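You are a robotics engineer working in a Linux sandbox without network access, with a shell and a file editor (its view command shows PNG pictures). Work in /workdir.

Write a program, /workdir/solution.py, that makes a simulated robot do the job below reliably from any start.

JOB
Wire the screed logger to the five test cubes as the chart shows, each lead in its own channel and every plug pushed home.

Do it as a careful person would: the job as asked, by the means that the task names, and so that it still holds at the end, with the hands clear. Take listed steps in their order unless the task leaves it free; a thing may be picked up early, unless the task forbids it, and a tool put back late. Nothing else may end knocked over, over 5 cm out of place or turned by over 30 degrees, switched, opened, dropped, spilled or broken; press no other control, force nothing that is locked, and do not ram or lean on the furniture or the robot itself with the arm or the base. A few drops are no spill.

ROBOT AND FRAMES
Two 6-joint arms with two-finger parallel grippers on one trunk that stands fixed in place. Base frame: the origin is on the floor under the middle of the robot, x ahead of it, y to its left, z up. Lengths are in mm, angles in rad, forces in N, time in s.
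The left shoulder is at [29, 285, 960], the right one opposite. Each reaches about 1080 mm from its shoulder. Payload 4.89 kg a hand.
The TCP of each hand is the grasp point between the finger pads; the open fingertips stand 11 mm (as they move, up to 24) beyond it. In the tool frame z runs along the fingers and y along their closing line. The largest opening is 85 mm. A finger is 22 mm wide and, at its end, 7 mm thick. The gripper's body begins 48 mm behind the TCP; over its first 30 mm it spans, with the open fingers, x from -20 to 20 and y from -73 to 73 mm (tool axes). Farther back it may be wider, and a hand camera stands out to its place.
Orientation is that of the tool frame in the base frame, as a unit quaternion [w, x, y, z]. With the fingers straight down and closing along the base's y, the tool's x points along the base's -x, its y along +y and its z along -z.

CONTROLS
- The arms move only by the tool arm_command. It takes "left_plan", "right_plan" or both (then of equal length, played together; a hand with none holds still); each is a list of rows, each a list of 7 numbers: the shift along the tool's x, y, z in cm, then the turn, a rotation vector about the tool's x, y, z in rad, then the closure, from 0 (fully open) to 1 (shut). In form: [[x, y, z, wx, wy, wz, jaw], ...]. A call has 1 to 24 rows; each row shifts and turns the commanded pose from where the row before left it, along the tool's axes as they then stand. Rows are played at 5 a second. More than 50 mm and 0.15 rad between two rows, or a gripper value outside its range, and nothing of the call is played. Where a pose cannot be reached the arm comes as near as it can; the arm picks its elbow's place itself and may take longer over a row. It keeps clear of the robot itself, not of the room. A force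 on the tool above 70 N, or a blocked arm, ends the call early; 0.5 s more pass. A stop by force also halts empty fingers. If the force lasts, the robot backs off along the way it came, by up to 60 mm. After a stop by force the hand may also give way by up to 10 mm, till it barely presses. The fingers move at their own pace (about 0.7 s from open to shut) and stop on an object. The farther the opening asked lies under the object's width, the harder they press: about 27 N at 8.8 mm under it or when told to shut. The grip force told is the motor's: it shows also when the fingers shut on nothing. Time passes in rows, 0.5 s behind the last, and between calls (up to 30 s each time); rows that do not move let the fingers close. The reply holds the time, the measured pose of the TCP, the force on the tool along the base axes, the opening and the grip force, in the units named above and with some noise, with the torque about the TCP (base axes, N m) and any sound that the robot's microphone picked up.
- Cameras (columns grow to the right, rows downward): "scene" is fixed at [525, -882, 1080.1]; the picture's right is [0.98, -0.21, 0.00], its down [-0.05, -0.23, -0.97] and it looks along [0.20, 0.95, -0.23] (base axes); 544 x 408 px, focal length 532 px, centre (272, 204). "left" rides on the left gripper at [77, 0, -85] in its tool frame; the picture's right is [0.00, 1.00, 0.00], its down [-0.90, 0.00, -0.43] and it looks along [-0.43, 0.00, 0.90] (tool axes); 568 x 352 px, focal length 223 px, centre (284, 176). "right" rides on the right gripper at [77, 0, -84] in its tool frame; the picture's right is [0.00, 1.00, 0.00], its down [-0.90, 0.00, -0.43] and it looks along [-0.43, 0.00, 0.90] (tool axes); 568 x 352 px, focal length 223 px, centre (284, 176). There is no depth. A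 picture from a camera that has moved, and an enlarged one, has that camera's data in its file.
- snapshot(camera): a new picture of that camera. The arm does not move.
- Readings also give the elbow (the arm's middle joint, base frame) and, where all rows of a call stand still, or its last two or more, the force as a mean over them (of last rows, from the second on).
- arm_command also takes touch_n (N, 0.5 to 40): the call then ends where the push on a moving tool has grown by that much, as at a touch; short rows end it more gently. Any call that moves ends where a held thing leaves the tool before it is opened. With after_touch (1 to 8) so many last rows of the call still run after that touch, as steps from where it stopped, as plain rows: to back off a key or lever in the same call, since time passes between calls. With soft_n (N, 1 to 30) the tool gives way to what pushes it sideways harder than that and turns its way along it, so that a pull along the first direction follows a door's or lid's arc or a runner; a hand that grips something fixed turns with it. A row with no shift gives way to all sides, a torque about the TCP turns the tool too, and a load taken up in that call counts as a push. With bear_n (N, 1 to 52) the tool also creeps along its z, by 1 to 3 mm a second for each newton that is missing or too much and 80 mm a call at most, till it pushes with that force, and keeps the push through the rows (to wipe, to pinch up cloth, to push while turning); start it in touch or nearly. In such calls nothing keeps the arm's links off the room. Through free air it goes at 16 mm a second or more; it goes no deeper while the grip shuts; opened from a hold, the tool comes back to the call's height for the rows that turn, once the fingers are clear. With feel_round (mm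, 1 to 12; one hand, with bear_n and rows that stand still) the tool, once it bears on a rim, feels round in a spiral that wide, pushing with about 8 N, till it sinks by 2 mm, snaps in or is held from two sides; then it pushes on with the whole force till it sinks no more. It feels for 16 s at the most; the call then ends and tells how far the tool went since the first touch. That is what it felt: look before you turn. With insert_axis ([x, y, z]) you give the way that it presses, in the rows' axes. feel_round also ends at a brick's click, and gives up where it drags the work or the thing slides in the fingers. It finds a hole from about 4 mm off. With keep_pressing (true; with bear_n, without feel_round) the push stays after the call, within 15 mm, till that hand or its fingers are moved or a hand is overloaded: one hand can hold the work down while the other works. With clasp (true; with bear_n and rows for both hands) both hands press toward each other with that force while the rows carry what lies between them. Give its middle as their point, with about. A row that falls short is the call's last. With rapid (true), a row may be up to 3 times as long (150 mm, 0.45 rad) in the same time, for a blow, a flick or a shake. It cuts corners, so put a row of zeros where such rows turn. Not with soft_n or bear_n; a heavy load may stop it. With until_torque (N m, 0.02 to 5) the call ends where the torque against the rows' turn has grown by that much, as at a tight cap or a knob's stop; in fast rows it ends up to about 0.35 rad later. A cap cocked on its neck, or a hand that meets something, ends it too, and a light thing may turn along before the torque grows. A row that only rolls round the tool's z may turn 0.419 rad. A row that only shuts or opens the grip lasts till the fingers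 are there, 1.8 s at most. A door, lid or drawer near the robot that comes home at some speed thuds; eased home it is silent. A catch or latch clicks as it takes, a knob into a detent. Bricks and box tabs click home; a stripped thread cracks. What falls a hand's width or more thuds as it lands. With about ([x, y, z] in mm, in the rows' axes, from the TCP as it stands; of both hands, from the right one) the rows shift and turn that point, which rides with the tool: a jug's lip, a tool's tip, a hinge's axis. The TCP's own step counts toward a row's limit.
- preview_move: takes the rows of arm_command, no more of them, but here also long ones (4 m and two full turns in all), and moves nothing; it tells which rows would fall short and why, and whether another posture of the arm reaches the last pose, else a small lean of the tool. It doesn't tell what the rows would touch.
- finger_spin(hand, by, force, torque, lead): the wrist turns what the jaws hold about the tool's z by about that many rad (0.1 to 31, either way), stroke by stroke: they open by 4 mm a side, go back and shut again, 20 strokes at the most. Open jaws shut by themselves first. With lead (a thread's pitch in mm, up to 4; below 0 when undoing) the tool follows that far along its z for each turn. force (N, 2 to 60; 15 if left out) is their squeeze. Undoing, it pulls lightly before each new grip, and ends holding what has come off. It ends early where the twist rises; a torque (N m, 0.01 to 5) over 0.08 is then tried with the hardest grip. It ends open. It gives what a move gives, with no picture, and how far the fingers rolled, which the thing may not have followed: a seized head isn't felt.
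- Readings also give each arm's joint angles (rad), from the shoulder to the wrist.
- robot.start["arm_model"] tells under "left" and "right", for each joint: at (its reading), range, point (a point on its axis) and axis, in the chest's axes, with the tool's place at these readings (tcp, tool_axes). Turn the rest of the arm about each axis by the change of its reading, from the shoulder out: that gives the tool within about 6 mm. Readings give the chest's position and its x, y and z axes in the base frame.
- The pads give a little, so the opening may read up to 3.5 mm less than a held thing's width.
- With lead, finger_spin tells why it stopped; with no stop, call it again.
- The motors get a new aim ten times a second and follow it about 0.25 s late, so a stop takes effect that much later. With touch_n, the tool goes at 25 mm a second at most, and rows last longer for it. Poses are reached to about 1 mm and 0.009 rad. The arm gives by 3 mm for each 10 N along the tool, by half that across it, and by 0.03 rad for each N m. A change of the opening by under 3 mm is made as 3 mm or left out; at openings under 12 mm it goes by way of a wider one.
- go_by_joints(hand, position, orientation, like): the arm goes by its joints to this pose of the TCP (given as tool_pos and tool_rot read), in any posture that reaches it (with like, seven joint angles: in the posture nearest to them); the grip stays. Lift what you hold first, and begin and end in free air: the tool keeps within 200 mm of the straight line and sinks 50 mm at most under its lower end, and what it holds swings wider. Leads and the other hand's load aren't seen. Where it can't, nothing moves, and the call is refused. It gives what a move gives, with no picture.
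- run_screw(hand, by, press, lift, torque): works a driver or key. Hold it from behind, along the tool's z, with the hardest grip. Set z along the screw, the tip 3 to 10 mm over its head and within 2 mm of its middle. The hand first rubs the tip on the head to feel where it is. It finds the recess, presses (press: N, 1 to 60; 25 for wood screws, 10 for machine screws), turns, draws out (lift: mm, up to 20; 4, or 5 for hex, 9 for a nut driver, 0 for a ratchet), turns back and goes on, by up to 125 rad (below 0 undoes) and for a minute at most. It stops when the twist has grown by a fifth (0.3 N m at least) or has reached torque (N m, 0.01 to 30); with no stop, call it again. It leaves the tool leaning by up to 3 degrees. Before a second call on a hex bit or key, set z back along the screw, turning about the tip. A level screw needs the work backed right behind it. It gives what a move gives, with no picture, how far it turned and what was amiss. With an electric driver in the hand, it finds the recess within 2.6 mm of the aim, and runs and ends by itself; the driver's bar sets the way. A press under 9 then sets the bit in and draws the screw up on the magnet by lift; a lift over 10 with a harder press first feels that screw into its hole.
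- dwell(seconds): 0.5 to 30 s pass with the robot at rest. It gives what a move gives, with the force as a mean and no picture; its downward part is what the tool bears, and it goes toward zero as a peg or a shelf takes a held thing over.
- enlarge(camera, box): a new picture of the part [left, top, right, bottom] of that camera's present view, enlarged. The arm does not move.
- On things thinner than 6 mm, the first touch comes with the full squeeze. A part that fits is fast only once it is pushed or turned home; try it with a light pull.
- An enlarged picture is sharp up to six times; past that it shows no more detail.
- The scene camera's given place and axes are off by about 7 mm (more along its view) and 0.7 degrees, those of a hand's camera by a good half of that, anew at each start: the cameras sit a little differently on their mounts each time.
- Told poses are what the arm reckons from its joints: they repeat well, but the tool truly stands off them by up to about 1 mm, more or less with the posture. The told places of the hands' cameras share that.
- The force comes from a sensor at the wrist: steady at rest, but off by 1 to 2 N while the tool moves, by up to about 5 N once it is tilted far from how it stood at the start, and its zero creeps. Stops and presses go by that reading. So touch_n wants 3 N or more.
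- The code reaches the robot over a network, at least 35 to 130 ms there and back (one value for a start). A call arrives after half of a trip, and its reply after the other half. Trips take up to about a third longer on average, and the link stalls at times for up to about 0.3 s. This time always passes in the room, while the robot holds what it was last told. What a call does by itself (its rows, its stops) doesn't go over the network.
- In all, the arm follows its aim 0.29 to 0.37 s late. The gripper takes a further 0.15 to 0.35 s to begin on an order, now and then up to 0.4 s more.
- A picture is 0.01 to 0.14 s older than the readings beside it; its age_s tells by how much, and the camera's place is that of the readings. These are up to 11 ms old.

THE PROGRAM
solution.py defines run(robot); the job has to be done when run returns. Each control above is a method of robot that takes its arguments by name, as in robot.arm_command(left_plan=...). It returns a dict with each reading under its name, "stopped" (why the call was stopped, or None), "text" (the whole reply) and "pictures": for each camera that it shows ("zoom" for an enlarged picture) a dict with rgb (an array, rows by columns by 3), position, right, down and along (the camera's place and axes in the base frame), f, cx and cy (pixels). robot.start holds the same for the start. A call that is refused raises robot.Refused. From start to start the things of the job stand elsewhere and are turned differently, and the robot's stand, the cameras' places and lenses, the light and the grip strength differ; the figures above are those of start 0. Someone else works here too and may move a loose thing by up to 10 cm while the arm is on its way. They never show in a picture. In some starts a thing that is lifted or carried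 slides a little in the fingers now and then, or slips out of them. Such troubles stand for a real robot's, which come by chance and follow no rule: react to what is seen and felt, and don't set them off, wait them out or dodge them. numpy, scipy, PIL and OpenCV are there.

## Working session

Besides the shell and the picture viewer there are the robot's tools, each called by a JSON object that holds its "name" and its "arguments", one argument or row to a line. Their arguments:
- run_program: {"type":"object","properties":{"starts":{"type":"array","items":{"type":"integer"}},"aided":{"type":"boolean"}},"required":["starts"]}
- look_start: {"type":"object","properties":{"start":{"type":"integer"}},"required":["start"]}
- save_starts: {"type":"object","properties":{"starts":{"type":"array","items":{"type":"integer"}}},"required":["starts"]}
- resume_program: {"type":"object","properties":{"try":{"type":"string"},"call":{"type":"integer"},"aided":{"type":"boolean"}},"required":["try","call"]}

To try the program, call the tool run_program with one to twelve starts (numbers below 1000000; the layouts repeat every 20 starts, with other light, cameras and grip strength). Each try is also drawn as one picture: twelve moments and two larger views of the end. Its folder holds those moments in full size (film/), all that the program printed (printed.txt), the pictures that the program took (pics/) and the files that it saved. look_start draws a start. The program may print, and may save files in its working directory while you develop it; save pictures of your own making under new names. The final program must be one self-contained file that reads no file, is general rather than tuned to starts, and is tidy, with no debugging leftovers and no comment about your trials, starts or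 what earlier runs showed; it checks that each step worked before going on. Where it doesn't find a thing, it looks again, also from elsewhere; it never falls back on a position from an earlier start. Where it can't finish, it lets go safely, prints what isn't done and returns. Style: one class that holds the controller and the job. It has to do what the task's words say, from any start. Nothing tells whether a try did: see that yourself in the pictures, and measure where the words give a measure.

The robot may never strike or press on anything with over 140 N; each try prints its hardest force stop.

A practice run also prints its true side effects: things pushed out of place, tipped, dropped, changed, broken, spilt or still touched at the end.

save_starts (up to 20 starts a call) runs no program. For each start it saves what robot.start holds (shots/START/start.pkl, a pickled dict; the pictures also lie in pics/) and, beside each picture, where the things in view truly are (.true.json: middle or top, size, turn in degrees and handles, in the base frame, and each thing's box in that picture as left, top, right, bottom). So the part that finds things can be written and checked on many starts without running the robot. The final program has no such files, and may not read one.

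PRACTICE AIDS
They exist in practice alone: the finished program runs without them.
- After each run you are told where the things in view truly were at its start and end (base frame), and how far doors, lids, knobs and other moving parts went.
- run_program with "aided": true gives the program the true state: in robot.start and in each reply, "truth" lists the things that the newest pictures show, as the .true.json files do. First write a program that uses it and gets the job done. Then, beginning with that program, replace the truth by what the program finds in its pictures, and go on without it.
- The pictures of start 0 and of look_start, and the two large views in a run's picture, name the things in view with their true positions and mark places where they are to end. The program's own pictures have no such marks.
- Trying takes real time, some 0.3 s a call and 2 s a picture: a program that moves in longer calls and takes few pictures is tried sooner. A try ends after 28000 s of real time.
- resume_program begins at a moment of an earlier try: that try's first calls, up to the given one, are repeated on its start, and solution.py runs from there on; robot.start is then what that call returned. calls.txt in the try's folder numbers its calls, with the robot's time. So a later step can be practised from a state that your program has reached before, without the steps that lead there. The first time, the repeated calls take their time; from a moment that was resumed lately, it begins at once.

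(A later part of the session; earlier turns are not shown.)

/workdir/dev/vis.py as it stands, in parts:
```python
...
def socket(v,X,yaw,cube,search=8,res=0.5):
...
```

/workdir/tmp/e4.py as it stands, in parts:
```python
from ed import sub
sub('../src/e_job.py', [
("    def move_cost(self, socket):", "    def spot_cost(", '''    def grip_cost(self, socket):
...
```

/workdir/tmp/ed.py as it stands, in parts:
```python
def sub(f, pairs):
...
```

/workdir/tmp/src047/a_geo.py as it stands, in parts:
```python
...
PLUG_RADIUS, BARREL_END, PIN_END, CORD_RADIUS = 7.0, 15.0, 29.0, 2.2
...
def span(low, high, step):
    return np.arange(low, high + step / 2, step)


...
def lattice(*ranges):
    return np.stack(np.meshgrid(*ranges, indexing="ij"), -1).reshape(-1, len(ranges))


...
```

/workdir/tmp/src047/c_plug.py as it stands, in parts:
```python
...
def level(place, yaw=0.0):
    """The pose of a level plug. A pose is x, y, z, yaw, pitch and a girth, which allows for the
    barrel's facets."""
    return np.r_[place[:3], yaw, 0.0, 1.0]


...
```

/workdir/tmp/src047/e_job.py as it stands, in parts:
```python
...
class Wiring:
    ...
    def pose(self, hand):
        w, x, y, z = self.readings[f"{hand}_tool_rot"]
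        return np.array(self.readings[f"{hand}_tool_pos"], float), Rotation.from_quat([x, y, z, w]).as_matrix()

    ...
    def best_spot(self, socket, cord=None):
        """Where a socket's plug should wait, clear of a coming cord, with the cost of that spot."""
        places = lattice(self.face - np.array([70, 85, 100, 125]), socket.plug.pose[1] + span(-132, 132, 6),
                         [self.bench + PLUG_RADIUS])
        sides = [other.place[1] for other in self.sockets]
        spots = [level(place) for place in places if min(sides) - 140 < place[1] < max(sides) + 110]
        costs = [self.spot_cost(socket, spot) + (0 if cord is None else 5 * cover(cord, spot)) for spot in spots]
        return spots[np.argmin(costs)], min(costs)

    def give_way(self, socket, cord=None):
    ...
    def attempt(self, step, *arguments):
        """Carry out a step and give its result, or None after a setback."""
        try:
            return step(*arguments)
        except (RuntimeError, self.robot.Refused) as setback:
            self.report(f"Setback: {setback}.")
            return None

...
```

```bash
cd /workdir/tmp && python - <<'P'
from ed import sub
sub('../src/e_job.py', [
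('''        places = lattice(self.face - np.array([70, 85, 100, 125]), socket.plug.pose[1] + span(-132, 132, 6),
                         [self.bench + PLUG_RADIUS])
        sides = [other.place[1] for other in self.sockets]
        spots = [level(place) for place in places if min(sides) - 140 < place[1] < max(sides) + 110]
''', '''        sides = [other.place[1] for other in self.sockets]
        across = np.clip(socket.plug.pose[1] + span(-132, 132, 6), min(sides) - 137, max(sides) + 107)
        places = lattice(self.face - np.array([70, 85, 100, 125]), np.unique(across), [self.bench + PLUG_RADIUS])
        spots = [level(place) for place in places]
'''),
('except (RuntimeError, self.robot.Refused) as setback', 'except (RuntimeError, ValueError, self.robot.Refused) as setback')])
P
cd .. && grep -n "trial" src/*.py; sed -i 's/\btrial\b/guess/g' src/c_plug.py && sed -n '/^def fit_plug/,/^def /p' src/c_plug.py | head -50
```

```text
src/c_plug.py:169:        def misses(trial):
src/c_plug.py:170:            return np.concatenate([np.sum((project(view, plug_points(trial, points)) - pixels) * normals, axis=1)
def fit_plug(views, colour, start, prior, spread, reaches=(2.5, 1.8, 1.2, 0.8, 0.5), gripped=False):
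    """Fit a plug's pose to its edges in views. Gives the pose and the share of the outline met."""
    pose, nudges = np.array(start, float), np.diag([0.01, 0.01, 0.01, 1e-3, 1e-3, 1e-3])
    for reach in reaches:
        edges = [plug_edges(view, colour, pose, reach, gripped) for view in views]
        clear = np.concatenate([edge[3] for edge in edges])
        if clear.sum() < 20:
            return pose, 0.0

        def misses(guess):
            return np.concatenate([np.sum((project(view, plug_points(guess, points)) - pixels) * normals, axis=1)
                                   * pixel_size(view, pose[:3])
                                   for view, (points, normals, pixels, _) in zip(views, edges)])

        for _ in range(3):
            miss = misses(pose)
            slopes = np.stack([(misses(pose + nudge) - miss) / nudge.sum() for nudge in nudges], axis=1)
            weights = clear / (1 + (miss / (0.3 * reach)) ** 2) / 0.3 ** 2
            pose = pose - np.linalg.solve(slopes.T @ (slopes * weights[:, None]) + np.diag(1 / np.square(spread)),
                                          slopes.T @ (weights * miss) + (pose - prior) / np.square(spread))
    return pose, float(np.mean(clear & (np.abs(misses(pose)) < 0.25)))
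```

```bash
cd /workdir && dev/build.sh final && awk 'length>120{print FILENAME": "FNR}' solution.py; cp solution.py tmp/final048.py; rm -rf tmp/src048; cp -r src tmp/src048
```

```text
1498 lines
```

{"name": "run_program", "arguments": {
  "starts": [7000,18302,25504,33705,41906,52107,68308,71509,88710,95911]
}}

```text
start 7000: the program ran to its end; ended at 868 s after 492 calls; force stops 0; side effects: none; picture: runs/048_start7000/film.png
truly, at the start (base frame, mm): red lead middle [639.0, 94.0, 744.0]; red plug middle [741.0, 113.0, 747.0], turned -93.0 degrees; red plug middle [734.0, 55.0, 747.0], turned -98.0 degrees; yellow lead middle [682.0, 193.0, 743.0]; yellow plug middle [760.0, 260.0, 747.0], turned -66.0 degrees; yellow plug middle [784.0, 205.0, 747.0], turned -67.0 degrees; blue lead middle [626.0, -318.0, 744.0]; blue plug middle [724.0, -285.0, 747.0], turned -87.0 degrees; blue plug middle [726.0, -344.0, 747.0], turned -89.0 degrees; green lead middle [679.0, -63.0, 743.0]; green plug middle [781.0, -50.0, 747.0], turned -99.0 degrees; green plug middle [771.0, -109.0, 747.0], turned -99.0 degrees; white lead middle [660.0, -230.0, 743.0]; white plug middle [749.0, -178.0, 747.0], turned -76.0 degrees; white plug middle [763.0, -236.0, 747.0], turned -76.0 degrees; gypsum cube middle [873.0, 202.0, 775.0], turned -90.0 degrees
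truly, at the end (base frame, mm): red lead middle [737.0, 91.0, 756.0]; red plug middle [826.0, 202.0, 775.0], turned -90.0 degrees; red plug middle [826.0, -14.0, 775.0], turned -90.0 degrees; yellow lead middle [731.0, 41.0, 756.0]; yellow plug middle [826.0, 124.0, 775.0], turned -90.0 degrees; yellow plug middle [826.0, -52.0, 775.0], turned -90.0 degrees; blue lead middle [738.0, -201.0, 761.0]; blue plug middle [826.0, -90.0, 775.0], turned -90.0 degrees; blue plug middle [826.0, -317.0, 775.0], turned -90.0 degrees; green lead middle [732.0, -41.0, 755.0]; green plug middle [826.0, 46.0, 775.0], turned -90.0 degrees; green plug middle [826.0, -128.0, 775.0], turned -90.0 degrees; white lead middle [730.0, -194.0, 756.0]; white plug middle [826.0, -166.0, 775.0], turned -90.0 degrees; white plug middle [826.0, -226.0, 775.0], turned -90.0 degrees; dark stain pot middle [663.0, 515.0, 763.0], turned -90.0 degrees

start 18302: the program ran to its end; ended at 834 s after 459 calls; force stops 0; side effects: none; picture: runs/048_start18302/film.png
truly, at the start (base frame, mm): red lead middle [678.0, 110.0, 743.0]; red plug middle [773.0, 150.0, 747.0], turned -84.0 degrees; red plug middle [779.0, 90.0, 747.0], turned -84.0 degrees; yellow lead middle [646.0, 315.0, 743.0]; yellow plug middle [745.0, 343.0, 747.0], turned -92.0 degrees; yellow plug middle [743.0, 283.0, 747.0], turned -92.0 degrees; blue lead middle [704.0, -321.0, 743.0]; blue plug middle [789.0, -264.0, 747.0], turned -73.0 degrees; blue plug middle [807.0, -321.0, 747.0], turned -73.0 degrees; green lead middle [690.0, -38.0, 743.0]; green plug middle [781.0, 9.0, 747.0], turned -80.0 degrees; green plug middle [792.0, -49.0, 747.0], turned -80.0 degrees; white lead middle [666.0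, -123.0, 744.0]; white plug middle [767.0, -100.0, 747.0], turned -92.0 degrees; white plug middle [762.0, -160.0, 747.0], turned -95.0 degrees; mortar cube middle [873.0, -254.0, 775.0], turned -90.0 degrees
truly, at the end (base frame, mm): red lead middle [737.0, 143.0, 755.0]; red plug middle [826.0, 252.0, 775.0], turned -90.0 degrees; red plug middle [826.0, 36.0, 775.0], turned -90.0 degrees; yellow lead middle [731.0, 84.0, 756.0]; yellow plug middle [826.0, 174.0, 775.0], turned -90.0 degrees; yellow plug middle [826.0, -2.0, 775.0], turned -90.0 degrees; blue lead middle [735.0, -144.0, 760.0]; blue plug middle [826.0, -41.0, 775.0], turned -90.0 degrees; blue plug middle [826.0, -254.0, 775.0], turned -90.0 degrees; green lead middle [732.0, 8.0, 754.0]; green plug middle [826.0, 96.0, 775.0], turned -90.0 degrees; green plug middle [826.0, -78.0, 775.0], turned -90.0 degrees; white lead middle [730.0, -147.0, 756.0]; white plug middle [826.0, -116.0, 775.0], turned -90.0 degrees; white plug middle [826.0, -176.0, 775.0], turned -90.0 degrees; dark stain pot middle [663.0, 565.0, 763.0], turned -90.0 degrees

start 25504: the program ran to its end; ended at 893 s after 464 calls; force stops 0; side effects: none; picture: runs/048_start25504/film.png
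truly, at the start (base frame, mm): red lead middle [683.0, 61.0, 743.0]; red plug middle [784.0, 77.0, 747.0], turned -98.0 degrees; red plug middle [776.0, 18.0, 747.0], turned -98.0 degrees; yellow lead middle [689.0, 239.0, 743.0]; yellow plug middle [791.0, 253.0, 747.0], turned -99.0 degrees; yellow plug middle [782.0, 194.0, 747.0], turned -99.0 degrees; blue lead middle [723.0, -420.0, 743.0]; blue plug middle [825.0, -406.0, 747.0], turned -100.0 degrees; blue plug middle [815.0, -465.0, 747.0], turned -99.0 degrees; green lead middle [732.0, -78.0, 743.0]; green plug middle [825.0, -34.0, 747.0], turned -82.0 degrees; green plug middle [833.0, -93.0, 747.0], turned -82.0 degrees; white lead middle [679.0, -248.0, 743.0]; white plug middle [777.0, -217.0, 747.0], turned -89.0 degrees; white plug middle [778.0, -277.0, 747.0], turned -89.0 degrees
truly, at the end (base frame, mm): red lead middle [787.0, 43.0, 755.0]; red plug middle [876.0, 152.0, 775.0], turned -90.0 degrees; red plug middle [876.0, -64.0, 775.0], turned -91.0 degrees; yellow lead middle [782.0, -16.0, 756.0]; yellow plug middle [876.0, 74.0, 775.0], turned -90.0 degrees; yellow plug middle [876.0, -102.0, 775.0], turned -90.0 degrees; blue lead middle [789.0, -248.0, 756.0]; blue plug middle [876.0, -140.0, 775.0], turned -90.0 degrees; blue plug middle [876.0, -365.0, 775.0], turned -90.0 degrees; green lead middle [782.0, -91.0, 753.0]; green plug middle [876.0, -4.0, 775.0], turned -90.0 degrees; green plug middle [876.0, -178.0, 775.0], turned -91.0 degrees; white lead middle [779.0, -247.0, 757.0]; white plug middle [876.0, -216.0, 775.0], turned -90.0 degrees; white plug middle [876.0, -276.0, 775.0], turned -90.0 degrees; dark stain pot middle [713.0, 465.0, 763.0], turned -90.0 degrees

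start 33705: the program ran to its end; ended at 859 s after 463 calls; force stops 0; side effects: none; picture: runs/048_start33705/film.png
truly, at the start (base frame, mm): red lead middle [666.0, 247.0, 744.0]; red plug middle [768.0, 236.0, 747.0], turned -114.0 degrees; red plug middle [744.0, 181.0, 747.0], turned -113.0 degrees; yellow lead middle [653.0, 277.0, 743.0]; yellow plug middle [722.0, 362.0, 747.0], turned -55.0 degrees; yellow plug middle [747.0, 302.0, 747.0], turned -56.0 degrees; blue lead middle [644.0, -198.0, 743.0]; blue plug middle [750.0, -195.0, 747.0], turned -102.0 degrees; blue plug middle [729.0, -250.0, 747.0], turned -108.0 degrees; green lead middle [679.0, 111.0, 743.0]; green plug middle [781.0, 112.0, 747.0], turned -106.0 degrees; green plug middle [765.0, 55.0, 747.0], turned -106.0 degrees; white lead middle [655.0, -64.0, 743.0]; white plug middle [729.0, 5.0, 747.0], turned -63.0 degrees; white plug middle [758.0, -48.0, 747.0], turned -63.0 degrees; gypsum cube middle [873.0, 352.0, 775.0], turned -90.0 degrees
truly, at the end (base frame, mm): red lead middle [738.0, 242.0, 754.0]; red plug middle [826.0, 352.0, 775.0], turned -89.0 degrees; red plug middle [826.0, 136.0, 775.0], turned -90.0 degrees; yellow lead middle [732.0, 186.0, 756.0]; yellow plug middle [826.0, 274.0, 775.0], turned -90.0 degrees; yellow plug middle [826.0, 98.0, 775.0], turned -90.0 degrees; blue lead middle [737.0, -51.0, 762.0]; blue plug middle [826.0, 60.0, 775.0], turned -90.0 degrees; blue plug middle [826.0, -166.0, 775.0], turned -90.0 degrees; green lead middle [732.0, 109.0, 755.0]; green plug middle [826.0, 195.0, 775.0], turned -90.0 degrees; green plug middle [826.0, 22.0, 775.0], turned -90.0 degrees; white lead middle [730.0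, -47.0, 756.0]; white plug middle [826.0, -16.0, 775.0], turned -90.0 degrees; white plug middle [826.0, -76.0, 775.0], turned -90.0 degrees; gypsum cube middle [874.0, 352.0, 775.0], turned -90.0 degrees

start 41906: the program ran to its end; ended at 873 s after 466 calls; force stops 0; side effects: none; picture: runs/048_start41906/film.png
truly, at the start (base frame, mm): red lead middle [646.0, -28.0, 745.0]; red plug middle [714.0, 50.0, 747.0], turned -59.0 degrees; red plug middle [743.0, 0.0, 747.0], turned -57.0 degrees; yellow lead middle [633.0, 251.0, 743.0]; yellow plug middle [735.0, 242.0, 747.0], turned -112.0 degrees; yellow plug middle [712.0, 186.0, 747.0], turned -112.0 degrees; blue lead middle [624.0, -427.0, 742.0]; blue plug middle [703.0, -362.0, 747.0], turned -67.0 degrees; blue plug middle [726.0, -417.0, 747.0], turned -67.0 degrees; green lead middle [652.0, -72.0, 743.0]; green plug middle [753.0, -89.0, 747.0], turned -116.0 degrees; green plug middle [727.0, -143.0, 747.0], turned -117.0 degrees; white lead middle [663.0, -308.0, 743.0]; white plug middle [733.0, -235.0, 747.0], turned -57.0 degrees; white plug middle [766.0, -285.0, 747.0], turned -57.0 degrees; mortar cube middle [869.0, -359.0, 775.0], turned -92.0 degrees
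truly, at the end (base frame, mm): red lead middle [737.0, 44.0, 755.0]; red plug middle [826.0, 151.0, 775.0], turned -90.0 degrees; red plug middle [826.0, -64.0, 775.0], turned -90.0 degrees; yellow lead middle [731.0, -16.0, 756.0]; yellow plug middle [826.0, 74.0, 775.0], turned -90.0 degrees; yellow plug middle [826.0, -102.0, 775.0], turned -90.0 degrees; blue lead middle [736.0, -247.0, 761.0]; blue plug middle [826.0, -140.0, 775.0], turned -90.0 degrees; blue plug middle [826.0, -359.0, 775.0], turned -90.0 degrees; green lead middle [732.0, -91.0, 755.0]; green plug middle [826.0, -5.0, 775.0], turned -90.0 degrees; green plug middle [826.0, -178.0, 775.0], turned -90.0 degrees; white lead middle [729.0, -238.0, 756.0]; white plug middle [826.0, -216.0, 775.0], turned -90.0 degrees; white plug middle [826.0, -276.0, 775.0], turned -90.0 degrees; dark stain pot middle [663.0, 465.0, 763.0], turned -90.0 degrees

start 52107: the program ran to its end; ended at 815 s after 450 calls; force stops 0; side effects: none; picture: runs/048_start52107/film.png
truly, at the start (base frame, mm): red lead middle [738.0, 224.0, 743.0]; red plug middle [833.0, 261.0, 747.0], turned -86.0 degrees; red plug middle [838.0, 202.0, 747.0], turned -86.0 degrees; yellow lead middle [722.0, 416.0, 743.0]; yellow plug middle [824.0, 411.0, 747.0], turned -110.0 degrees; yellow plug middle [804.0, 355.0, 747.0], turned -110.0 degrees; blue lead middle [657.0, -264.0, 741.0]; blue plug middle [745.0, -212.0, 747.0], turned -76.0 degrees; blue plug middle [759.0, -269.0, 747.0], turned -76.0 degrees; green lead middle [683.0, 0.0, 743.0]; green plug middle [793.0, 36.0, 747.0], turned -82.0 degrees; green plug middle [772.0, -41.0, 747.0], turned -96.0 degrees; white lead middle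 [737.0, -125.0, 743.0]; white plug middle [837.0, -100.0, 747.0], turned -89.0 degrees; white plug middle [834.0, -160.0, 747.0], turned -95.0 degrees; felt buffer middle [783.0, 570.0, 764.0], turned -90.0 degrees
truly, at the end (base frame, mm): red lead middle [787.0, 194.0, 757.0]; red plug middle [876.0, 301.0, 775.0], turned -90.0 degrees; red plug middle [876.0, 86.0, 775.0], turned -90.0 degrees; yellow lead middle [782.0, 135.0, 755.0]; yellow plug middle [876.0, 224.0, 775.0], turned -90.0 degrees; yellow plug middle [876.0, 48.0, 775.0], turned -90.0 degrees; blue lead middle [785.0, -95.0, 760.0]; blue plug middle [876.0, 10.0, 775.0], turned -90.0 degrees; blue plug middle [876.0, -204.0, 775.0], turned -90.0 degrees; green lead middle [782.0, 59.0, 754.0]; green plug middle [876.0, 145.0, 775.0], turned -90.0 degrees; green plug middle [876.0, -28.0, 775.0], turned -91.0 degrees; white lead middle [780.0, -95.0, 756.0]; white plug middle [876.0, -66.0, 775.0], turned -90.0 degrees; white plug middle [876.0, -126.0, 775.0], turned -90.0 degrees; dark stain pot middle [713.0, 615.0, 763.0], turned -90.0 degrees

start 68308: the program ran to its end; ended at 888 s after 479 calls; force stops 0; side effects: none; picture: runs/048_start68308/film.png
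truly, at the start (base frame, mm): red lead middle [726.0, 91.0, 743.0]; red plug middle [800.0, 162.0, 747.0], turned -63.0 degrees; red plug middle [827.0, 109.0, 747.0], turned -63.0 degrees; yellow lead middle [698.0, 236.0, 743.0]; yellow plug middle [793.0, 276.0, 747.0], turned -84.0 degrees; yellow plug middle [799.0, 216.0, 747.0], turned -84.0 degrees; blue lead middle [726.0, -253.0, 743.0]; blue plug middle [828.0, -269.0, 747.0], turned -116.0 degrees; blue plug middle [802.0, -323.0, 747.0], turned -116.0 degrees; green lead middle [724.0, 1.0, 744.0]; green plug middle [818.0, 38.0, 747.0], turned -85.0 degrees; green plug middle [826.0, -21.0, 747.0], turned -84.0 degrees; white lead middle [691.0, -180.0, 744.0]; white plug middle [786.0, -139.0, 747.0], turned -83.0 degrees; white plug middle [792.0, -198.0, 747.0], turned -82.0 degrees; dark stain pot middle [713.0, 515.0, 763.0], turned -90.0 degrees
truly, at the end (base frame, mm): red lead middle [787.0, 91.0, 757.0]; red plug middle [876.0, 201.0, 775.0], turned -89.0 degrees; red plug middle [876.0, -14.0, 775.0], turned -90.0 degrees; yellow lead middle [781.0, 34.0, 756.0]; yellow plug middle [876.0, 124.0, 775.0], turned -90.0 degrees; yellow plug middle [876.0, -52.0, 775.0], turned -90.0 degrees; blue lead middle [785.0, -197.0, 759.0]; blue plug middle [876.0, -90.0, 775.0], turned -90.0 degrees; blue plug middle [876.0, -304.0, 775.0], turned -90.0 degrees; green lead middle [782.0, -42.0, 756.0]; green plug middle [876.0, 45.0, 775.0], turned -90.0 degrees; green plug middle [876.0, -128.0, 775.0], turned -90.0 degrees; white lead middle [779.0, -197.0, 756.0]; white plug middle [876.0, -166.0, 775.0], turned -90.0 degrees; white plug middle [876.0, -226.0, 775.0], turned -90.0 degrees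; dark stain pot middle [713.0, 515.0, 763.0], turned -90.0 degrees

start 71509: the program ran to its end; ended at 1011 s after 548 calls; force stops 0; side effects: none; picture: runs/048_start71509/film.png
truly, at the start (base frame, mm): red lead middle [676.0, 148.0, 743.0]; red plug middle [761.0, 205.0, 747.0], turned -73.0 degrees; red plug middle [778.0, 148.0, 747.0], turned -73.0 degrees; yellow lead middle [714.0, 306.0, 743.0]; yellow plug middle [791.0, 374.0, 747.0], turned -65.0 degrees; yellow plug middle [816.0, 320.0, 747.0], turned -65.0 degrees; blue lead middle [749.0, -265.0, 743.0]; blue plug middle [845.0, -229.0, 747.0], turned -86.0 degrees; blue plug middle [848.0, -288.0, 747.0], turned -86.0 degrees; green lead middle [710.0, 16.0, 743.0]; green plug middle [790.0, 81.0, 747.0], turned -68.0 degrees; green plug middle [813.0, 26.0, 747.0], turned -68.0 degrees; white lead middle [676.0, -99.0, 742.0]; white plug middle [762.0, -43.0, 747.0], turned -74.0 degrees; white plug middle [778.0, -100.0, 747.0], turned -74.0 degrees; felt buffer middle [783.0, 570.0, 764.0], turned -90.0 degrees
truly, at the end (base frame, mm): red lead middle [790.0, 197.0, 754.0]; red plug middle [876.0, 311.0, 775.0], turned -90.0 degrees; red plug middle [876.0, 86.0, 775.0], turned -91.0 degrees; yellow lead middle [782.0, 133.0, 755.0]; yellow plug middle [876.0, 224.0, 775.0], turned -90.0 degrees; yellow plug middle [876.0, 48.0, 775.0], turned -90.0 degrees; blue lead middle [784.0, -99.0, 757.0]; blue plug middle [876.0, 10.0, 775.0], turned -90.0 degrees; blue plug middle [876.0, -204.0, 775.0], turned -90.0 degrees; green lead middle [782.0, 58.0, 754.0]; green plug middle [876.0, 146.0, 775.0], turned -90.0 degrees; green plug middle [876.0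, -28.0, 775.0], turned -91.0 degrees; white lead middle [789.0, -116.0, 759.0]; white plug middle [876.0, -66.0, 775.0], turned -90.0 degrees; white plug middle [876.0, -126.0, 775.0], turned -90.0 degrees; dark stain pot middle [713.0, 615.0, 763.0], turned -90.0 degrees

start 88710: the program ran to its end; ended at 799 s after 435 calls; force stops 0; side effects: none; picture: runs/048_start88710/film.png
truly, at the start (base frame, mm): red lead middle [737.0, 243.0, 743.0]; red plug middle [820.0, 305.0, 747.0], turned -70.0 degrees; red plug middle [840.0, 248.0, 747.0], turned -73.0 degrees; yellow lead middle [743.0, 401.0, 743.0]; yellow plug middle [823.0, 465.0, 747.0], turned -68.0 degrees; yellow plug middle [845.0, 410.0, 747.0], turned -68.0 degrees; blue lead middle [713.0, -198.0, 743.0]; blue plug middle [808.0, -159.0, 747.0], turned -85.0 degrees; blue plug middle [814.0, -218.0, 747.0], turned -85.0 degrees; green lead middle [711.0, 190.0, 744.0]; green plug middle [808.0, 165.0, 747.0], turned -123.0 degrees; green plug middle [782.0, 113.0, 747.0], turned -119.0 degrees; white lead middle [737.0, -35.0, 743.0]; white plug middle [816.0, 31.0, 747.0], turned -67.0 degrees; white plug middle [840.0, -24.0, 747.0], turned -67.0 degrees; cement cube middle [923.0, 274.0, 775.0], turned -90.0 degrees
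truly, at the end (base frame, mm): red lead middle [788.0, 248.0, 758.0]; red plug middle [876.0, 359.0, 775.0], turned -89.0 degrees; red plug middle [876.0, 136.0, 775.0], turned -90.0 degrees; yellow lead middle [782.0, 185.0, 755.0]; yellow plug middle [876.0, 274.0, 775.0], turned -90.0 degrees; yellow plug middle [876.0, 98.0, 775.0], turned -90.0 degrees; blue lead middle [787.0, -44.0, 755.0]; blue plug middle [876.0, 59.0, 775.0], turned -89.0 degrees; blue plug middle [876.0, -154.0, 775.0], turned -90.0 degrees; green lead middle [782.0, 110.0, 753.0]; green plug middle [876.0, 196.0, 775.0], turned -90.0 degrees; green plug middle [876.0, 22.0, 775.0], turned -91.0 degrees; white lead middle [779.0, -46.0, 756.0]; white plug middle [876.0, -16.0, 775.0], turned -90.0 degrees; white plug middle [876.0, -76.0, 775.0], turned -90.0 degrees; felt buffer middle [783.0, 620.0, 764.0], turned -90.0 degrees

start 95911: the program ran to its end; ended at 917 s after 494 calls; force stops 0; side effects: none; picture: runs/048_start95911/film.png
truly, at the start (base frame, mm): red lead middle [661.0, 6.0, 741.0]; red plug middle [749.0, 48.0, 747.0], turned -81.0 degrees; red plug middle [765.0, -7.0, 747.0], turned -82.0 degrees; yellow lead middle [736.0, 144.0, 743.0]; yellow plug middle [819.0, 204.0, 747.0], turned -71.0 degrees; yellow plug middle [838.0, 147.0, 747.0], turned -71.0 degrees; blue lead middle [714.0, -453.0, 743.0]; blue plug middle [784.0, -377.0, 747.0], turned -60.0 degrees; blue plug middle [814.0, -429.0, 747.0], turned -60.0 degrees; green lead middle [688.0, -133.0, 744.0]; green plug middle [780.0, -86.0, 747.0], turned -78.0 degrees; green plug middle [787.0, -137.0, 747.0], turned -74.0 degrees; white lead middle [687.0, -172.0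, 743.0]; white plug middle [790.0, -187.0, 747.0], turned -114.0 degrees; white plug middle [762.0, -240.0, 747.0], turned -117.0 degrees; cement cube middle [923.0, 74.0, 775.0], turned -90.0 degrees
truly, at the end (base frame, mm): red lead middle [787.0, 42.0, 757.0]; red plug middle [876.0, 152.0, 775.0], turned -90.0 degrees; red plug middle [876.0, -64.0, 775.0], turned -90.0 degrees; yellow lead middle [781.0, -10.0, 756.0]; yellow plug middle [876.0, 74.0, 775.0], turned -90.0 degrees; yellow plug middle [876.0, -102.0, 775.0], turned -90.0 degrees; blue lead middle [785.0, -244.0, 760.0]; blue plug middle [876.0, -140.0, 775.0], turned -90.0 degrees; blue plug middle [876.0, -354.0, 775.0], turned -90.0 degrees; green lead middle [782.0, -100.0, 757.0]; green plug middle [876.0, -4.0, 775.0], turned -90.0 degrees; green plug middle [876.0, -178.0, 775.0], turned -90.0 degrees; white lead middle [780.0, -240.0, 756.0]; white plug middle [876.0, -216.0, 775.0], turned -90.0 degrees; white plug middle [876.0, -276.0, 775.0], turned -90.0 degrees; mortar cube middle [924.0, -354.0, 775.0], turned -90.0 degrees
```

{"name": "run_program", "arguments": {
  "starts": [104201,237703,318912,462213,555514,690115,723416,840017,901218,977719]
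}}

```text
start 104201: the program ran to its end; ended at 879 s after 488 calls; force stops 0; side effects: none; picture: runs/049_start104201/film.png
truly, at the start (base frame, mm): red lead middle [590.0, 124.0, 738.0]; red plug middle [685.0, 161.0, 747.0], turned -86.0 degrees; red plug middle [690.0, 103.0, 747.0], turned -86.0 degrees; yellow lead middle [644.0, 304.0, 743.0]; yellow plug middle [747.0, 315.0, 747.0], turned -101.0 degrees; yellow plug middle [735.0, 256.0, 747.0], turned -101.0 degrees; blue lead middle [628.0, -277.0, 744.0]; blue plug middle [717.0, -235.0, 747.0], turned -84.0 degrees; blue plug middle [735.0, -300.0, 747.0], turned -85.0 degrees; green lead middle [626.0, -22.0, 743.0]; green plug middle [727.0, -4.0, 747.0], turned -97.0 degrees; green plug middle [720.0, -63.0, 747.0], turned -97.0 degrees; white lead middle [635.0, -162.0, 743.0]; white plug middle [748.0, -143.0, 747.0], turned -95.0 degrees; white plug middle [718.0, -202.0, 747.0], turned -97.0 degrees; mortar cube middle [873.0, -254.0, 775.0], turned -90.0 degrees
truly, at the end (base frame, mm): red lead middle [737.0, 143.0, 755.0]; red plug middle [826.0, 251.0, 775.0], turned -90.0 degrees; red plug middle [826.0, 36.0, 775.0], turned -91.0 degrees; yellow lead middle [732.0, 85.0, 756.0]; yellow plug middle [826.0, 174.0, 775.0], turned -90.0 degrees; yellow plug middle [826.0, -2.0, 775.0], turned -90.0 degrees; blue lead middle [735.0, -145.0, 760.0]; blue plug middle [826.0, -40.0, 775.0], turned -90.0 degrees; blue plug middle [826.0, -254.0, 775.0], turned -90.0 degrees; green lead middle [732.0, 8.0, 754.0]; green plug middle [826.0, 96.0, 775.0], turned -90.0 degrees; green plug middle [826.0, -78.0, 775.0], turned -91.0 degrees; white lead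 middle [730.0, -146.0, 756.0]; white plug middle [826.0, -116.0, 775.0], turned -90.0 degrees; white plug middle [826.0, -176.0, 775.0], turned -90.0 degrees; felt buffer middle [733.0, 520.0, 764.0], turned -90.0 degrees

start 237703: the program ran to its end; ended at 913 s after 476 calls; force stops 0; side effects: none; picture: runs/049_start237703/film.png
truly, at the start (base frame, mm): red lead middle [703.0, 93.0, 744.0]; red plug middle [772.0, 168.0, 747.0], turned -61.0 degrees; red plug middle [808.0, 111.0, 747.0], turned -65.0 degrees; yellow lead middle [645.0, 294.0, 739.0]; yellow plug middle [740.0, 333.0, 747.0], turned -84.0 degrees; yellow plug middle [746.0, 275.0, 747.0], turned -84.0 degrees; blue lead middle [682.0, -261.0, 744.0]; blue plug middle [782.0, -239.0, 747.0], turned -94.0 degrees; blue plug middle [779.0, -299.0, 747.0], turned -94.0 degrees; green lead middle [706.0, 50.0, 744.0]; green plug middle [807.0, 21.0, 747.0], turned -122.0 degrees; green plug middle [772.0, -28.0, 747.0], turned -122.0 degrees; white lead middle [676.0, -168.0, 742.0]; white plug middle [762.0, -111.0, 747.0], turned -73.0 degrees; white plug middle [780.0, -169.0, 747.0], turned -73.0 degrees; cement cube middle [923.0, 174.0, 775.0], turned -90.0 degrees
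truly, at the end (base frame, mm): red lead middle [788.0, 144.0, 754.0]; red plug middle [876.0, 252.0, 775.0], turned -90.0 degrees; red plug middle [876.0, 36.0, 775.0], turned -90.0 degrees; yellow lead middle [782.0, 85.0, 757.0]; yellow plug middle [876.0, 174.0, 775.0], turned -90.0 degrees; yellow plug middle [876.0, -2.0, 775.0], turned -90.0 degrees; blue lead middle [785.0, -145.0, 759.0]; blue plug middle [876.0, -41.0, 775.0], turned -89.0 degrees; blue plug middle [876.0, -254.0, 775.0], turned -90.0 degrees; green lead middle [781.0, 8.0, 757.0]; green plug middle [876.0, 96.0, 775.0], turned -90.0 degrees; green plug middle [876.0, -78.0, 775.0], turned -91.0 degrees; white lead middle [780.0, -146.0, 756.0]; white plug middle [876.0, -116.0, 775.0], turned -90.0 degrees; white plug middle [876.0, -176.0, 775.0], turned -90.0 degrees; dark stain pot middle [713.0, 565.0, 763.0], turned -90.0 degrees

start 318912: the program ran to its end; ended at 872 s after 486 calls; force stops 0; side effects: none; picture: runs/049_start318912/film.png
truly, at the start (base frame, mm): red lead middle [644.0, 170.0, 743.0]; red plug middle [739.0, 209.0, 747.0], turned -85.0 degrees; red plug middle [744.0, 149.0, 747.0], turned -85.0 degrees; yellow lead middle [650.0, 313.0, 743.0]; yellow plug middle [743.0, 357.0, 747.0], turned -82.0 degrees; yellow plug middle [752.0, 297.0, 747.0], turned -82.0 degrees; blue lead middle [650.0, -269.0, 743.0]; blue plug middle [736.0, -212.0, 747.0], turned -74.0 degrees; blue plug middle [753.0, -270.0, 747.0], turned -74.0 degrees; green lead middle [682.0, 99.0, 746.0]; green plug middle [789.0, 85.0, 747.0], turned -122.0 degrees; green plug middle [757.0, 35.0, 747.0], turned -122.0 degrees; white lead middle [614.0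, -72.0, 742.0]; white plug middle [711.0, -37.0, 747.0], turned -87.0 degrees; white plug middle [714.0, -96.0, 747.0], turned -87.0 degrees; felt buffer middle [733.0, 570.0, 764.0], turned -90.0 degrees
truly, at the end (base frame, mm): red lead middle [737.0, 191.0, 758.0]; red plug middle [826.0, 302.0, 775.0], turned -90.0 degrees; red plug middle [826.0, 86.0, 775.0], turned -90.0 degrees; yellow lead middle [731.0, 140.0, 756.0]; yellow plug middle [826.0, 224.0, 775.0], turned -90.0 degrees; yellow plug middle [826.0, 48.0, 775.0], turned -90.0 degrees; blue lead middle [737.0, -95.0, 754.0]; blue plug middle [826.0, 9.0, 775.0], turned -89.0 degrees; blue plug middle [826.0, -204.0, 775.0], turned -90.0 degrees; green lead middle [731.0, 50.0, 756.0]; green plug middle [826.0, 146.0, 775.0], turned -90.0 degrees; green plug middle [826.0, -28.0, 775.0], turned -90.0 degrees; white lead middle [730.0, -96.0, 757.0]; white plug middle [826.0, -66.0, 775.0], turned -90.0 degrees; white plug middle [826.0, -126.0, 775.0], turned -90.0 degrees; gypsum cube middle [874.0, 302.0, 775.0], turned -90.0 degrees

start 462213: the program ran to its end; ended at 911 s after 496 calls; force stops 0; side effects: none; picture: runs/049_start462213/film.png
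truly, at the start (base frame, mm): red lead middle [711.0, 202.0, 743.0]; red plug middle [811.0, 221.0, 747.0], turned -96.0 degrees; red plug middle [805.0, 161.0, 747.0], turned -96.0 degrees; yellow lead middle [700.0, 335.0, 743.0]; yellow plug middle [776.0, 404.0, 747.0], turned -65.0 degrees; yellow plug middle [801.0, 350.0, 747.0], turned -65.0 degrees; blue lead middle [723.0, -308.0, 743.0]; blue plug middle [804.0, -245.0, 747.0], turned -69.0 degrees; blue plug middle [825.0, -301.0, 747.0], turned -69.0 degrees; green lead middle [711.0, 42.0, 743.0]; green plug middle [810.0, 71.0, 747.0], turned -90.0 degrees; green plug middle [809.0, 11.0, 747.0], turned -90.0 degrees; white lead middle [700.0, -103.0, 743.0]; white plug middle [784.0, -43.0, 747.0], turned -71.0 degrees; white plug middle [803.0, -100.0, 747.0], turned -71.0 degrees; gypsum cube middle [920.0, 307.0, 775.0], turned -85.0 degrees
truly, at the end (base frame, mm): red lead middle [789.0, 197.0, 754.0]; red plug middle [876.0, 307.0, 775.0], turned -90.0 degrees; red plug middle [876.0, 86.0, 775.0], turned -90.0 degrees; yellow lead middle [782.0, 134.0, 755.0]; yellow plug middle [876.0, 224.0, 775.0], turned -90.0 degrees; yellow plug middle [876.0, 48.0, 775.0], turned -90.0 degrees; blue lead middle [784.0, -98.0, 757.0]; blue plug middle [876.0, 9.0, 775.0], turned -90.0 degrees; blue plug middle [876.0, -206.0, 775.0], turned -90.0 degrees; green lead middle [782.0, 58.0, 755.0]; green plug middle [876.0, 146.0, 775.0], turned -90.0 degrees; green plug middle [876.0, -28.0, 775.0], turned -90.0 degrees; white lead middle [788.0, -115.0, 759.0]; white plug middle [876.0, -66.0, 775.0], turned -90.0 degrees; white plug middle [876.0, -126.0, 775.0], turned -90.0 degrees

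start 555514: the program ran to its end; ended at 828 s after 465 calls; force stops 0; side effects: none; picture: runs/049_start555514/film.png
truly, at the start (base frame, mm): red lead middle [662.0, 138.0, 744.0]; red plug middle [753.0, 184.0, 747.0], turned -80.0 degrees; red plug middle [765.0, 124.0, 747.0], turned -82.0 degrees; yellow lead middle [588.0, 290.0, 738.0]; yellow plug middle [688.0, 310.0, 747.0], turned -95.0 degrees; yellow plug middle [683.0, 252.0, 747.0], turned -95.0 degrees; blue lead middle [607.0, -314.0, 741.0]; blue plug middle [692.0, -256.0, 747.0], turned -73.0 degrees; blue plug middle [710.0, -312.0, 747.0], turned -73.0 degrees; green lead middle [646.0, 19.0, 746.0]; green plug middle [744.0, 22.0, 747.0], turned -106.0 degrees; green plug middle [737.0, -34.0, 747.0], turned -104.0 degrees; white lead middle [673.0, -96.0, 743.0]; white plug middle [775.0, -78.0, 747.0], turned -98.0 degrees; white plug middle [766.0, -137.0, 747.0], turned -97.0 degrees; mortar cube middle [873.0, -254.0, 775.0], turned -90.0 degrees
truly, at the end (base frame, mm): red lead middle [738.0, 144.0, 754.0]; red plug middle [826.0, 254.0, 775.0], turned -90.0 degrees; red plug middle [826.0, 36.0, 775.0], turned -90.0 degrees; yellow lead middle [731.0, 86.0, 757.0]; yellow plug middle [826.0, 173.0, 775.0], turned -90.0 degrees; yellow plug middle [826.0, -2.0, 775.0], turned -90.0 degrees; blue lead middle [735.0, -145.0, 759.0]; blue plug middle [826.0, -40.0, 775.0], turned -90.0 degrees; blue plug middle [826.0, -254.0, 775.0], turned -90.0 degrees; green lead middle [731.0, 10.0, 757.0]; green plug middle [826.0, 96.0, 775.0], turned -90.0 degrees; green plug middle [826.0, -78.0, 775.0], turned -90.0 degrees; white lead middle [730.0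, -147.0, 755.0]; white plug middle [826.0, -116.0, 775.0], turned -90.0 degrees; white plug middle [826.0, -176.0, 775.0], turned -90.0 degrees; gypsum cube middle [874.0, 254.0, 775.0], turned -90.0 degrees

start 690115: the program ran to its end; ended at 956 s after 518 calls; force stops 0; side effects: none; picture: runs/049_start690115/film.png
truly, at the start (base frame, mm): red lead middle [659.0, 75.0, 741.0]; red plug middle [749.0, 124.0, 747.0], turned -78.0 degrees; red plug middle [761.0, 67.0, 747.0], turned -78.0 degrees; yellow lead middle [711.0, 223.0, 743.0]; yellow plug middle [808.0, 257.0, 747.0], turned -87.0 degrees; yellow plug middle [811.0, 198.0, 747.0], turned -87.0 degrees; blue lead middle [689.0, -366.0, 743.0]; blue plug middle [760.0, -292.0, 747.0], turned -61.0 degrees; blue plug middle [789.0, -344.0, 747.0], turned -61.0 degrees; green lead middle [735.0, -75.0, 744.0]; green plug middle [813.0, -7.0, 747.0], turned -66.0 degrees; green plug middle [837.0, -62.0, 747.0], turned -65.0 degrees; white lead middle [738.0, -171.0, 744.0]; white plug middle [836.0, -138.0, 747.0], turned -87.0 degrees; white plug middle [837.0, -198.0, 747.0], turned -88.0 degrees; cement cube middle [923.0, 124.0, 775.0], turned -90.0 degrees
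truly, at the end (base frame, mm): red lead middle [787.0, 94.0, 757.0]; red plug middle [876.0, 201.0, 775.0], turned -90.0 degrees; red plug middle [876.0, -14.0, 775.0], turned -90.0 degrees; yellow lead middle [782.0, 33.0, 755.0]; yellow plug middle [876.0, 124.0, 775.0], turned -90.0 degrees; yellow plug middle [876.0, -52.0, 775.0], turned -90.0 degrees; blue lead middle [786.0, -197.0, 762.0]; blue plug middle [876.0, -91.0, 775.0], turned -90.0 degrees; blue plug middle [876.0, -310.0, 775.0], turned -90.0 degrees; green lead middle [782.0, -49.0, 756.0]; green plug middle [876.0, 45.0, 775.0], turned -90.0 degrees; green plug middle [876.0, -128.0, 775.0], turned -90.0 degrees; white lead middle [780.0, -189.0, 757.0]; white plug middle [876.0, -166.0, 775.0], turned -90.0 degrees; white plug middle [876.0, -226.0, 775.0], turned -90.0 degrees

start 723416: the program ran to its end; ended at 868 s after 466 calls; force stops 0; side effects: none; picture: runs/049_start723416/film.png
truly, at the start (base frame, mm): red lead middle [734.0, 211.0, 744.0]; red plug middle [812.0, 278.0, 747.0], turned -67.0 degrees; red plug middle [836.0, 223.0, 747.0], turned -67.0 degrees; yellow lead middle [611.0, 398.0, 729.0]; yellow plug middle [711.0, 406.0, 747.0], turned -102.0 degrees; yellow plug middle [699.0, 346.0, 747.0], turned -102.0 degrees; blue lead middle [655.0, -179.0, 741.0]; blue plug middle [748.0, -134.0, 747.0], turned -81.0 degrees; blue plug middle [757.0, -192.0, 747.0], turned -81.0 degrees; green lead middle [701.0, 162.0, 743.0]; green plug middle [804.0, 149.0, 747.0], turned -113.0 degrees; green plug middle [779.0, 95.0, 747.0], turned -114.0 degrees; white lead middle [740.0, -83.0, 743.0]; white plug middle [819.0, -18.0, 747.0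], turned -67.0 degrees; white plug middle [843.0, -73.0, 747.0], turned -67.0 degrees; mortar cube middle [923.0, -154.0, 775.0], turned -90.0 degrees
truly, at the end (base frame, mm): red lead middle [788.0, 246.0, 756.0]; red plug middle [876.0, 359.0, 775.0], turned -90.0 degrees; red plug middle [876.0, 136.0, 775.0], turned -90.0 degrees; yellow lead middle [782.0, 186.0, 756.0]; yellow plug middle [876.0, 273.0, 775.0], turned -90.0 degrees; yellow plug middle [876.0, 98.0, 775.0], turned -90.0 degrees; blue lead middle [785.0, -47.0, 759.0]; blue plug middle [876.0, 59.0, 775.0], turned -90.0 degrees; blue plug middle [876.0, -154.0, 775.0], turned -90.0 degrees; green lead middle [782.0, 109.0, 754.0]; green plug middle [876.0, 196.0, 775.0], turned -90.0 degrees; green plug middle [876.0, 22.0, 775.0], turned -91.0 degrees; white lead middle [780.0, -46.0, 756.0]; white plug middle [876.0, -16.0, 775.0], turned -90.0 degrees; white plug middle [876.0, -76.0, 775.0], turned -90.0 degrees; dark stain pot middle [713.0, 665.0, 763.0], turned -90.0 degrees

start 840017: the program ran to its end; ended at 905 s after 496 calls; force stops 0; side effects: none; picture: runs/049_start840017/film.png
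truly, at the start (base frame, mm): red lead middle [603.0, 62.0, 741.0]; red plug middle [711.0, 56.0, 747.0], turned -109.0 degrees; red plug middle [681.0, 1.0, 747.0], turned -113.0 degrees; yellow lead middle [691.0, 82.0, 744.0]; yellow plug middle [784.0, 130.0, 747.0], turned -77.0 degrees; yellow plug middle [792.0, 72.0, 747.0], turned -80.0 degrees; blue lead middle [587.0, -379.0, 738.0]; blue plug middle [684.0, -350.0, 747.0], turned -90.0 degrees; blue plug middle [684.0, -408.0, 747.0], turned -90.0 degrees; green lead middle [675.0, -66.0, 743.0]; green plug middle [777.0, -35.0, 747.0], turned -94.0 degrees; green plug middle [773.0, -95.0, 747.0], turned -94.0 degrees; white lead middle [667.0, -231.0, 743.0]; white plug middle [770.0, -225.0, 747.0], turned -103.0 degrees; white plug middle [756.0, -283.0, 747.0], turned -103.0 degrees; mortar cube middle [865.0, -361.0, 775.0], turned -100.0 degrees
truly, at the end (base frame, mm): red lead middle [738.0, 48.0, 757.0]; red plug middle [826.0, 159.0, 775.0], turned -90.0 degrees; red plug middle [826.0, -64.0, 775.0], turned -90.0 degrees; yellow lead middle [732.0, -16.0, 755.0]; yellow plug middle [826.0, 74.0, 775.0], turned -90.0 degrees; yellow plug middle [826.0, -102.0, 775.0], turned -90.0 degrees; blue lead middle [736.0, -248.0, 759.0]; blue plug middle [826.0, -140.0, 775.0], turned -90.0 degrees; blue plug middle [826.0, -361.0, 775.0], turned -90.0 degrees; green lead middle [731.0, -98.0, 756.0]; green plug middle [826.0, -4.0, 775.0], turned -90.0 degrees; green plug middle [826.0, -178.0, 775.0], turned -90.0 degrees; white lead middle [730.0, -248.0, 755.0]; white plug middle [826.0, -216.0, 775.0], turned -90.0 degrees; white plug middle [826.0, -276.0, 775.0], turned -90.0 degrees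; mortar cube middle [874.0, -361.0, 775.0], turned -90.0 degrees

start 901218: the program ran to its end; ended at 822 s after 448 calls; force stops 0; side effects: none; picture: runs/049_start901218/film.png
truly, at the start (base frame, mm): red lead middle [685.0, 185.0, 743.0]; red plug middle [787.0, 196.0, 747.0], turned -101.0 degrees; red plug middle [776.0, 137.0, 747.0], turned -101.0 degrees; yellow lead middle [644.0, 246.0, 739.0]; yellow plug middle [727.0, 305.0, 747.0], turned -72.0 degrees; yellow plug middle [746.0, 250.0, 747.0], turned -71.0 degrees; blue lead middle [707.0, -350.0, 743.0]; blue plug middle [798.0, -302.0, 747.0], turned -79.0 degrees; blue plug middle [809.0, -361.0, 747.0], turned -79.0 degrees; green lead middle [714.0, 6.0, 743.0]; green plug middle [810.0, 42.0, 747.0], turned -86.0 degrees; green plug middle [814.0, -18.0, 747.0], turned -86.0 degrees; white lead middle [702.0, -152.0, 743.0]; white plug middle [801.0, -123.0, 747.0], turned -91.0 degrees; white plug middle [800.0, -183.0, 747.0], turned -91.0 degrees; mortar cube middle [918.0, -259.0, 775.0], turned -95.0 degrees
truly, at the end (base frame, mm): red lead middle [789.0, 143.0, 756.0]; red plug middle [876.0, 264.0, 775.0], turned -89.0 degrees; red plug middle [876.0, 36.0, 775.0], turned -91.0 degrees; yellow lead middle [786.0, 103.0, 756.0]; yellow plug middle [876.0, 174.0, 775.0], turned -90.0 degrees; yellow plug middle [876.0, -2.0, 775.0], turned -90.0 degrees; blue lead middle [787.0, -146.0, 755.0]; blue plug middle [876.0, -41.0, 775.0], turned -90.0 degrees; blue plug middle [876.0, -259.0, 775.0], turned -90.0 degrees; green lead middle [782.0, 9.0, 753.0]; green plug middle [876.0, 96.0, 775.0], turned -90.0 degrees; green plug middle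 [876.0, -78.0, 775.0], turned -91.0 degrees; white lead middle [779.0, -147.0, 757.0]; white plug middle [876.0, -116.0, 775.0], turned -90.0 degrees; white plug middle [876.0, -176.0, 775.0], turned -90.0 degrees

start 977719: the program ran to its end; ended at 855 s after 485 calls; force stops 0; side effects: none; picture: runs/049_start977719/film.png
truly, at the start (base frame, mm): red lead middle [658.0, 91.0, 744.0]; red plug middle [753.0, 131.0, 747.0], turned -84.0 degrees; red plug middle [759.0, 70.0, 747.0], turned -84.0 degrees; yellow lead middle [683.0, 186.0, 743.0]; yellow plug middle [760.0, 254.0, 747.0], turned -66.0 degrees; yellow plug middle [785.0, 199.0, 747.0], turned -65.0 degrees; blue lead middle [629.0, -214.0, 742.0]; blue plug middle [731.0, -230.0, 747.0], turned -116.0 degrees; blue plug middle [704.0, -283.0, 747.0], turned -116.0 degrees; green lead middle [678.0, 16.0, 744.0]; green plug middle [780.0, 20.0, 747.0], turned -104.0 degrees; green plug middle [767.0, -38.0, 747.0], turned -105.0 degrees; white lead middle [617.0, -172.0, 743.0]; white plug middle [700.0, -105.0, 747.0], turned -69.0 degrees; white plug middle [715.0, -162.0, 747.0], turned -67.0 degrees; mortar cube middle [873.0, -254.0, 775.0], turned -90.0 degrees
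truly, at the end (base frame, mm): red lead middle [737.0, 142.0, 756.0]; red plug middle [826.0, 251.0, 775.0], turned -90.0 degrees; red plug middle [826.0, 36.0, 775.0], turned -90.0 degrees; yellow lead middle [731.0, 88.0, 756.0]; yellow plug middle [826.0, 174.0, 775.0], turned -90.0 degrees; yellow plug middle [826.0, -2.0, 775.0], turned -90.0 degrees; blue lead middle [735.0, -146.0, 762.0]; blue plug middle [826.0, -41.0, 775.0], turned -90.0 degrees; blue plug middle [826.0, -254.0, 775.0], turned -90.0 degrees; green lead middle [732.0, 8.0, 755.0]; green plug middle [826.0, 95.0, 775.0], turned -90.0 degrees; green plug middle [826.0, -78.0, 775.0], turned -90.0 degrees; white lead middle [729.0, -147.0, 757.0]; white plug middle [826.0, -116.0, 775.0], turned -90.0 degrees; white plug middle [826.0, -176.0, 775.0], turned -90.0 degrees; dark stain pot middle [663.0, 565.0, 763.0], turned -90.0 degrees
```

View /workdir/runs/049_start977719/film.png

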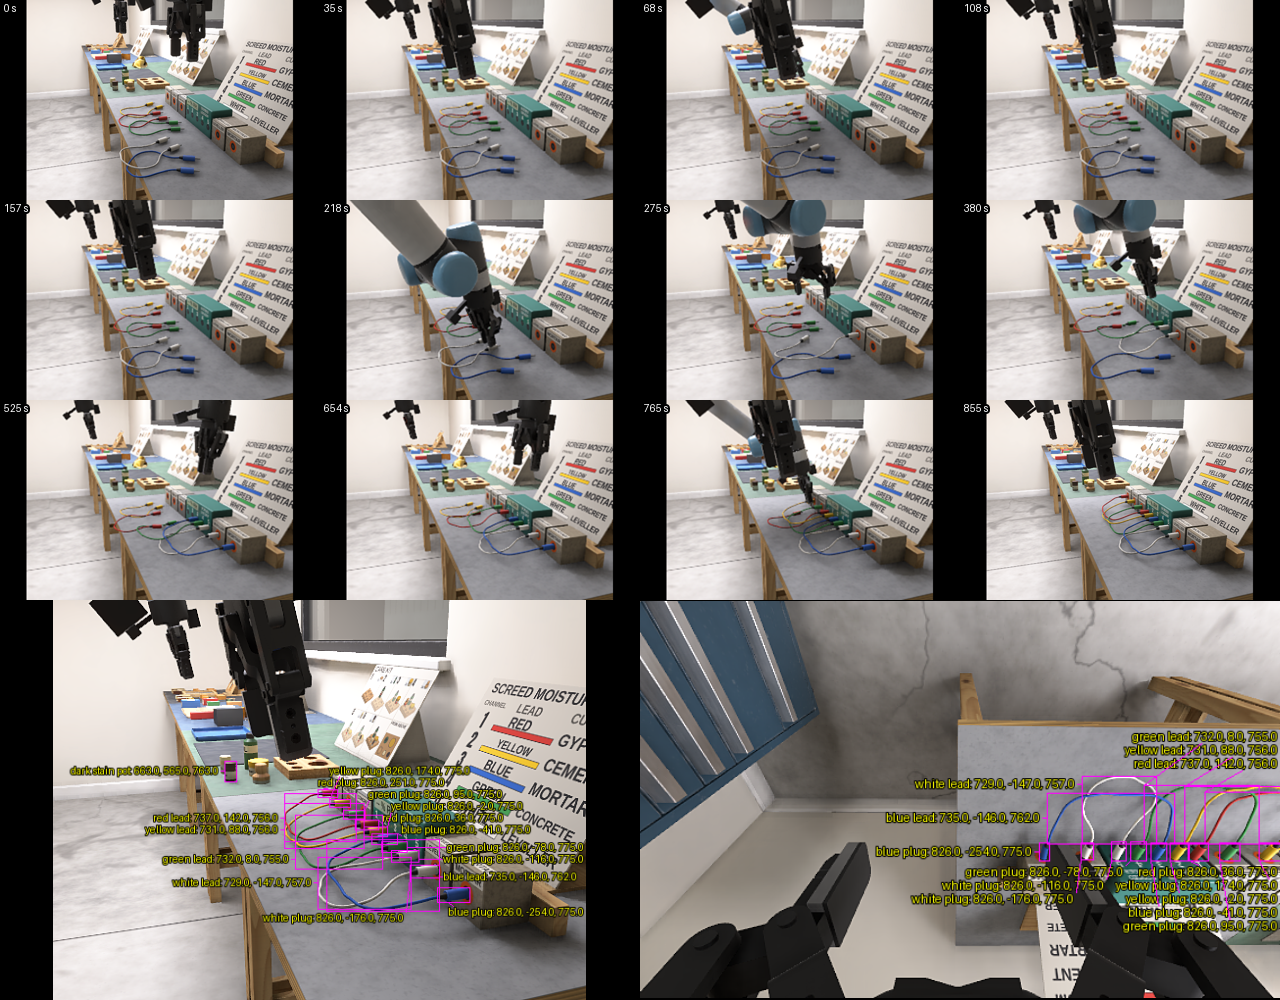

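```bash
cd /workdir && wc -c runs/04[89]_*/printed.txt | awk '{s+=($1>0)} END{print s" non-empty"}'; cat runs/04[89]_*/printed.txt | head; cmp solution.py tmp/final048.py && cmp solution.py runs/049_start977719/solution.py && echo "solution.py is the tested build"; grep -n -E "^(import|from|class) " solution.py; grep -n -E "open\(|STATE|VERBOSE" solution.py
```

```text
0 non-empty
solution.py is the tested build
7:import itertools
8:from types import SimpleNamespace
10:import cv2
11:import numpy as np
12:from scipy.optimize import least_squares, linear_sum_assignment
13:from scipy.spatial.transform import Rotation
722:class Wiring:
```

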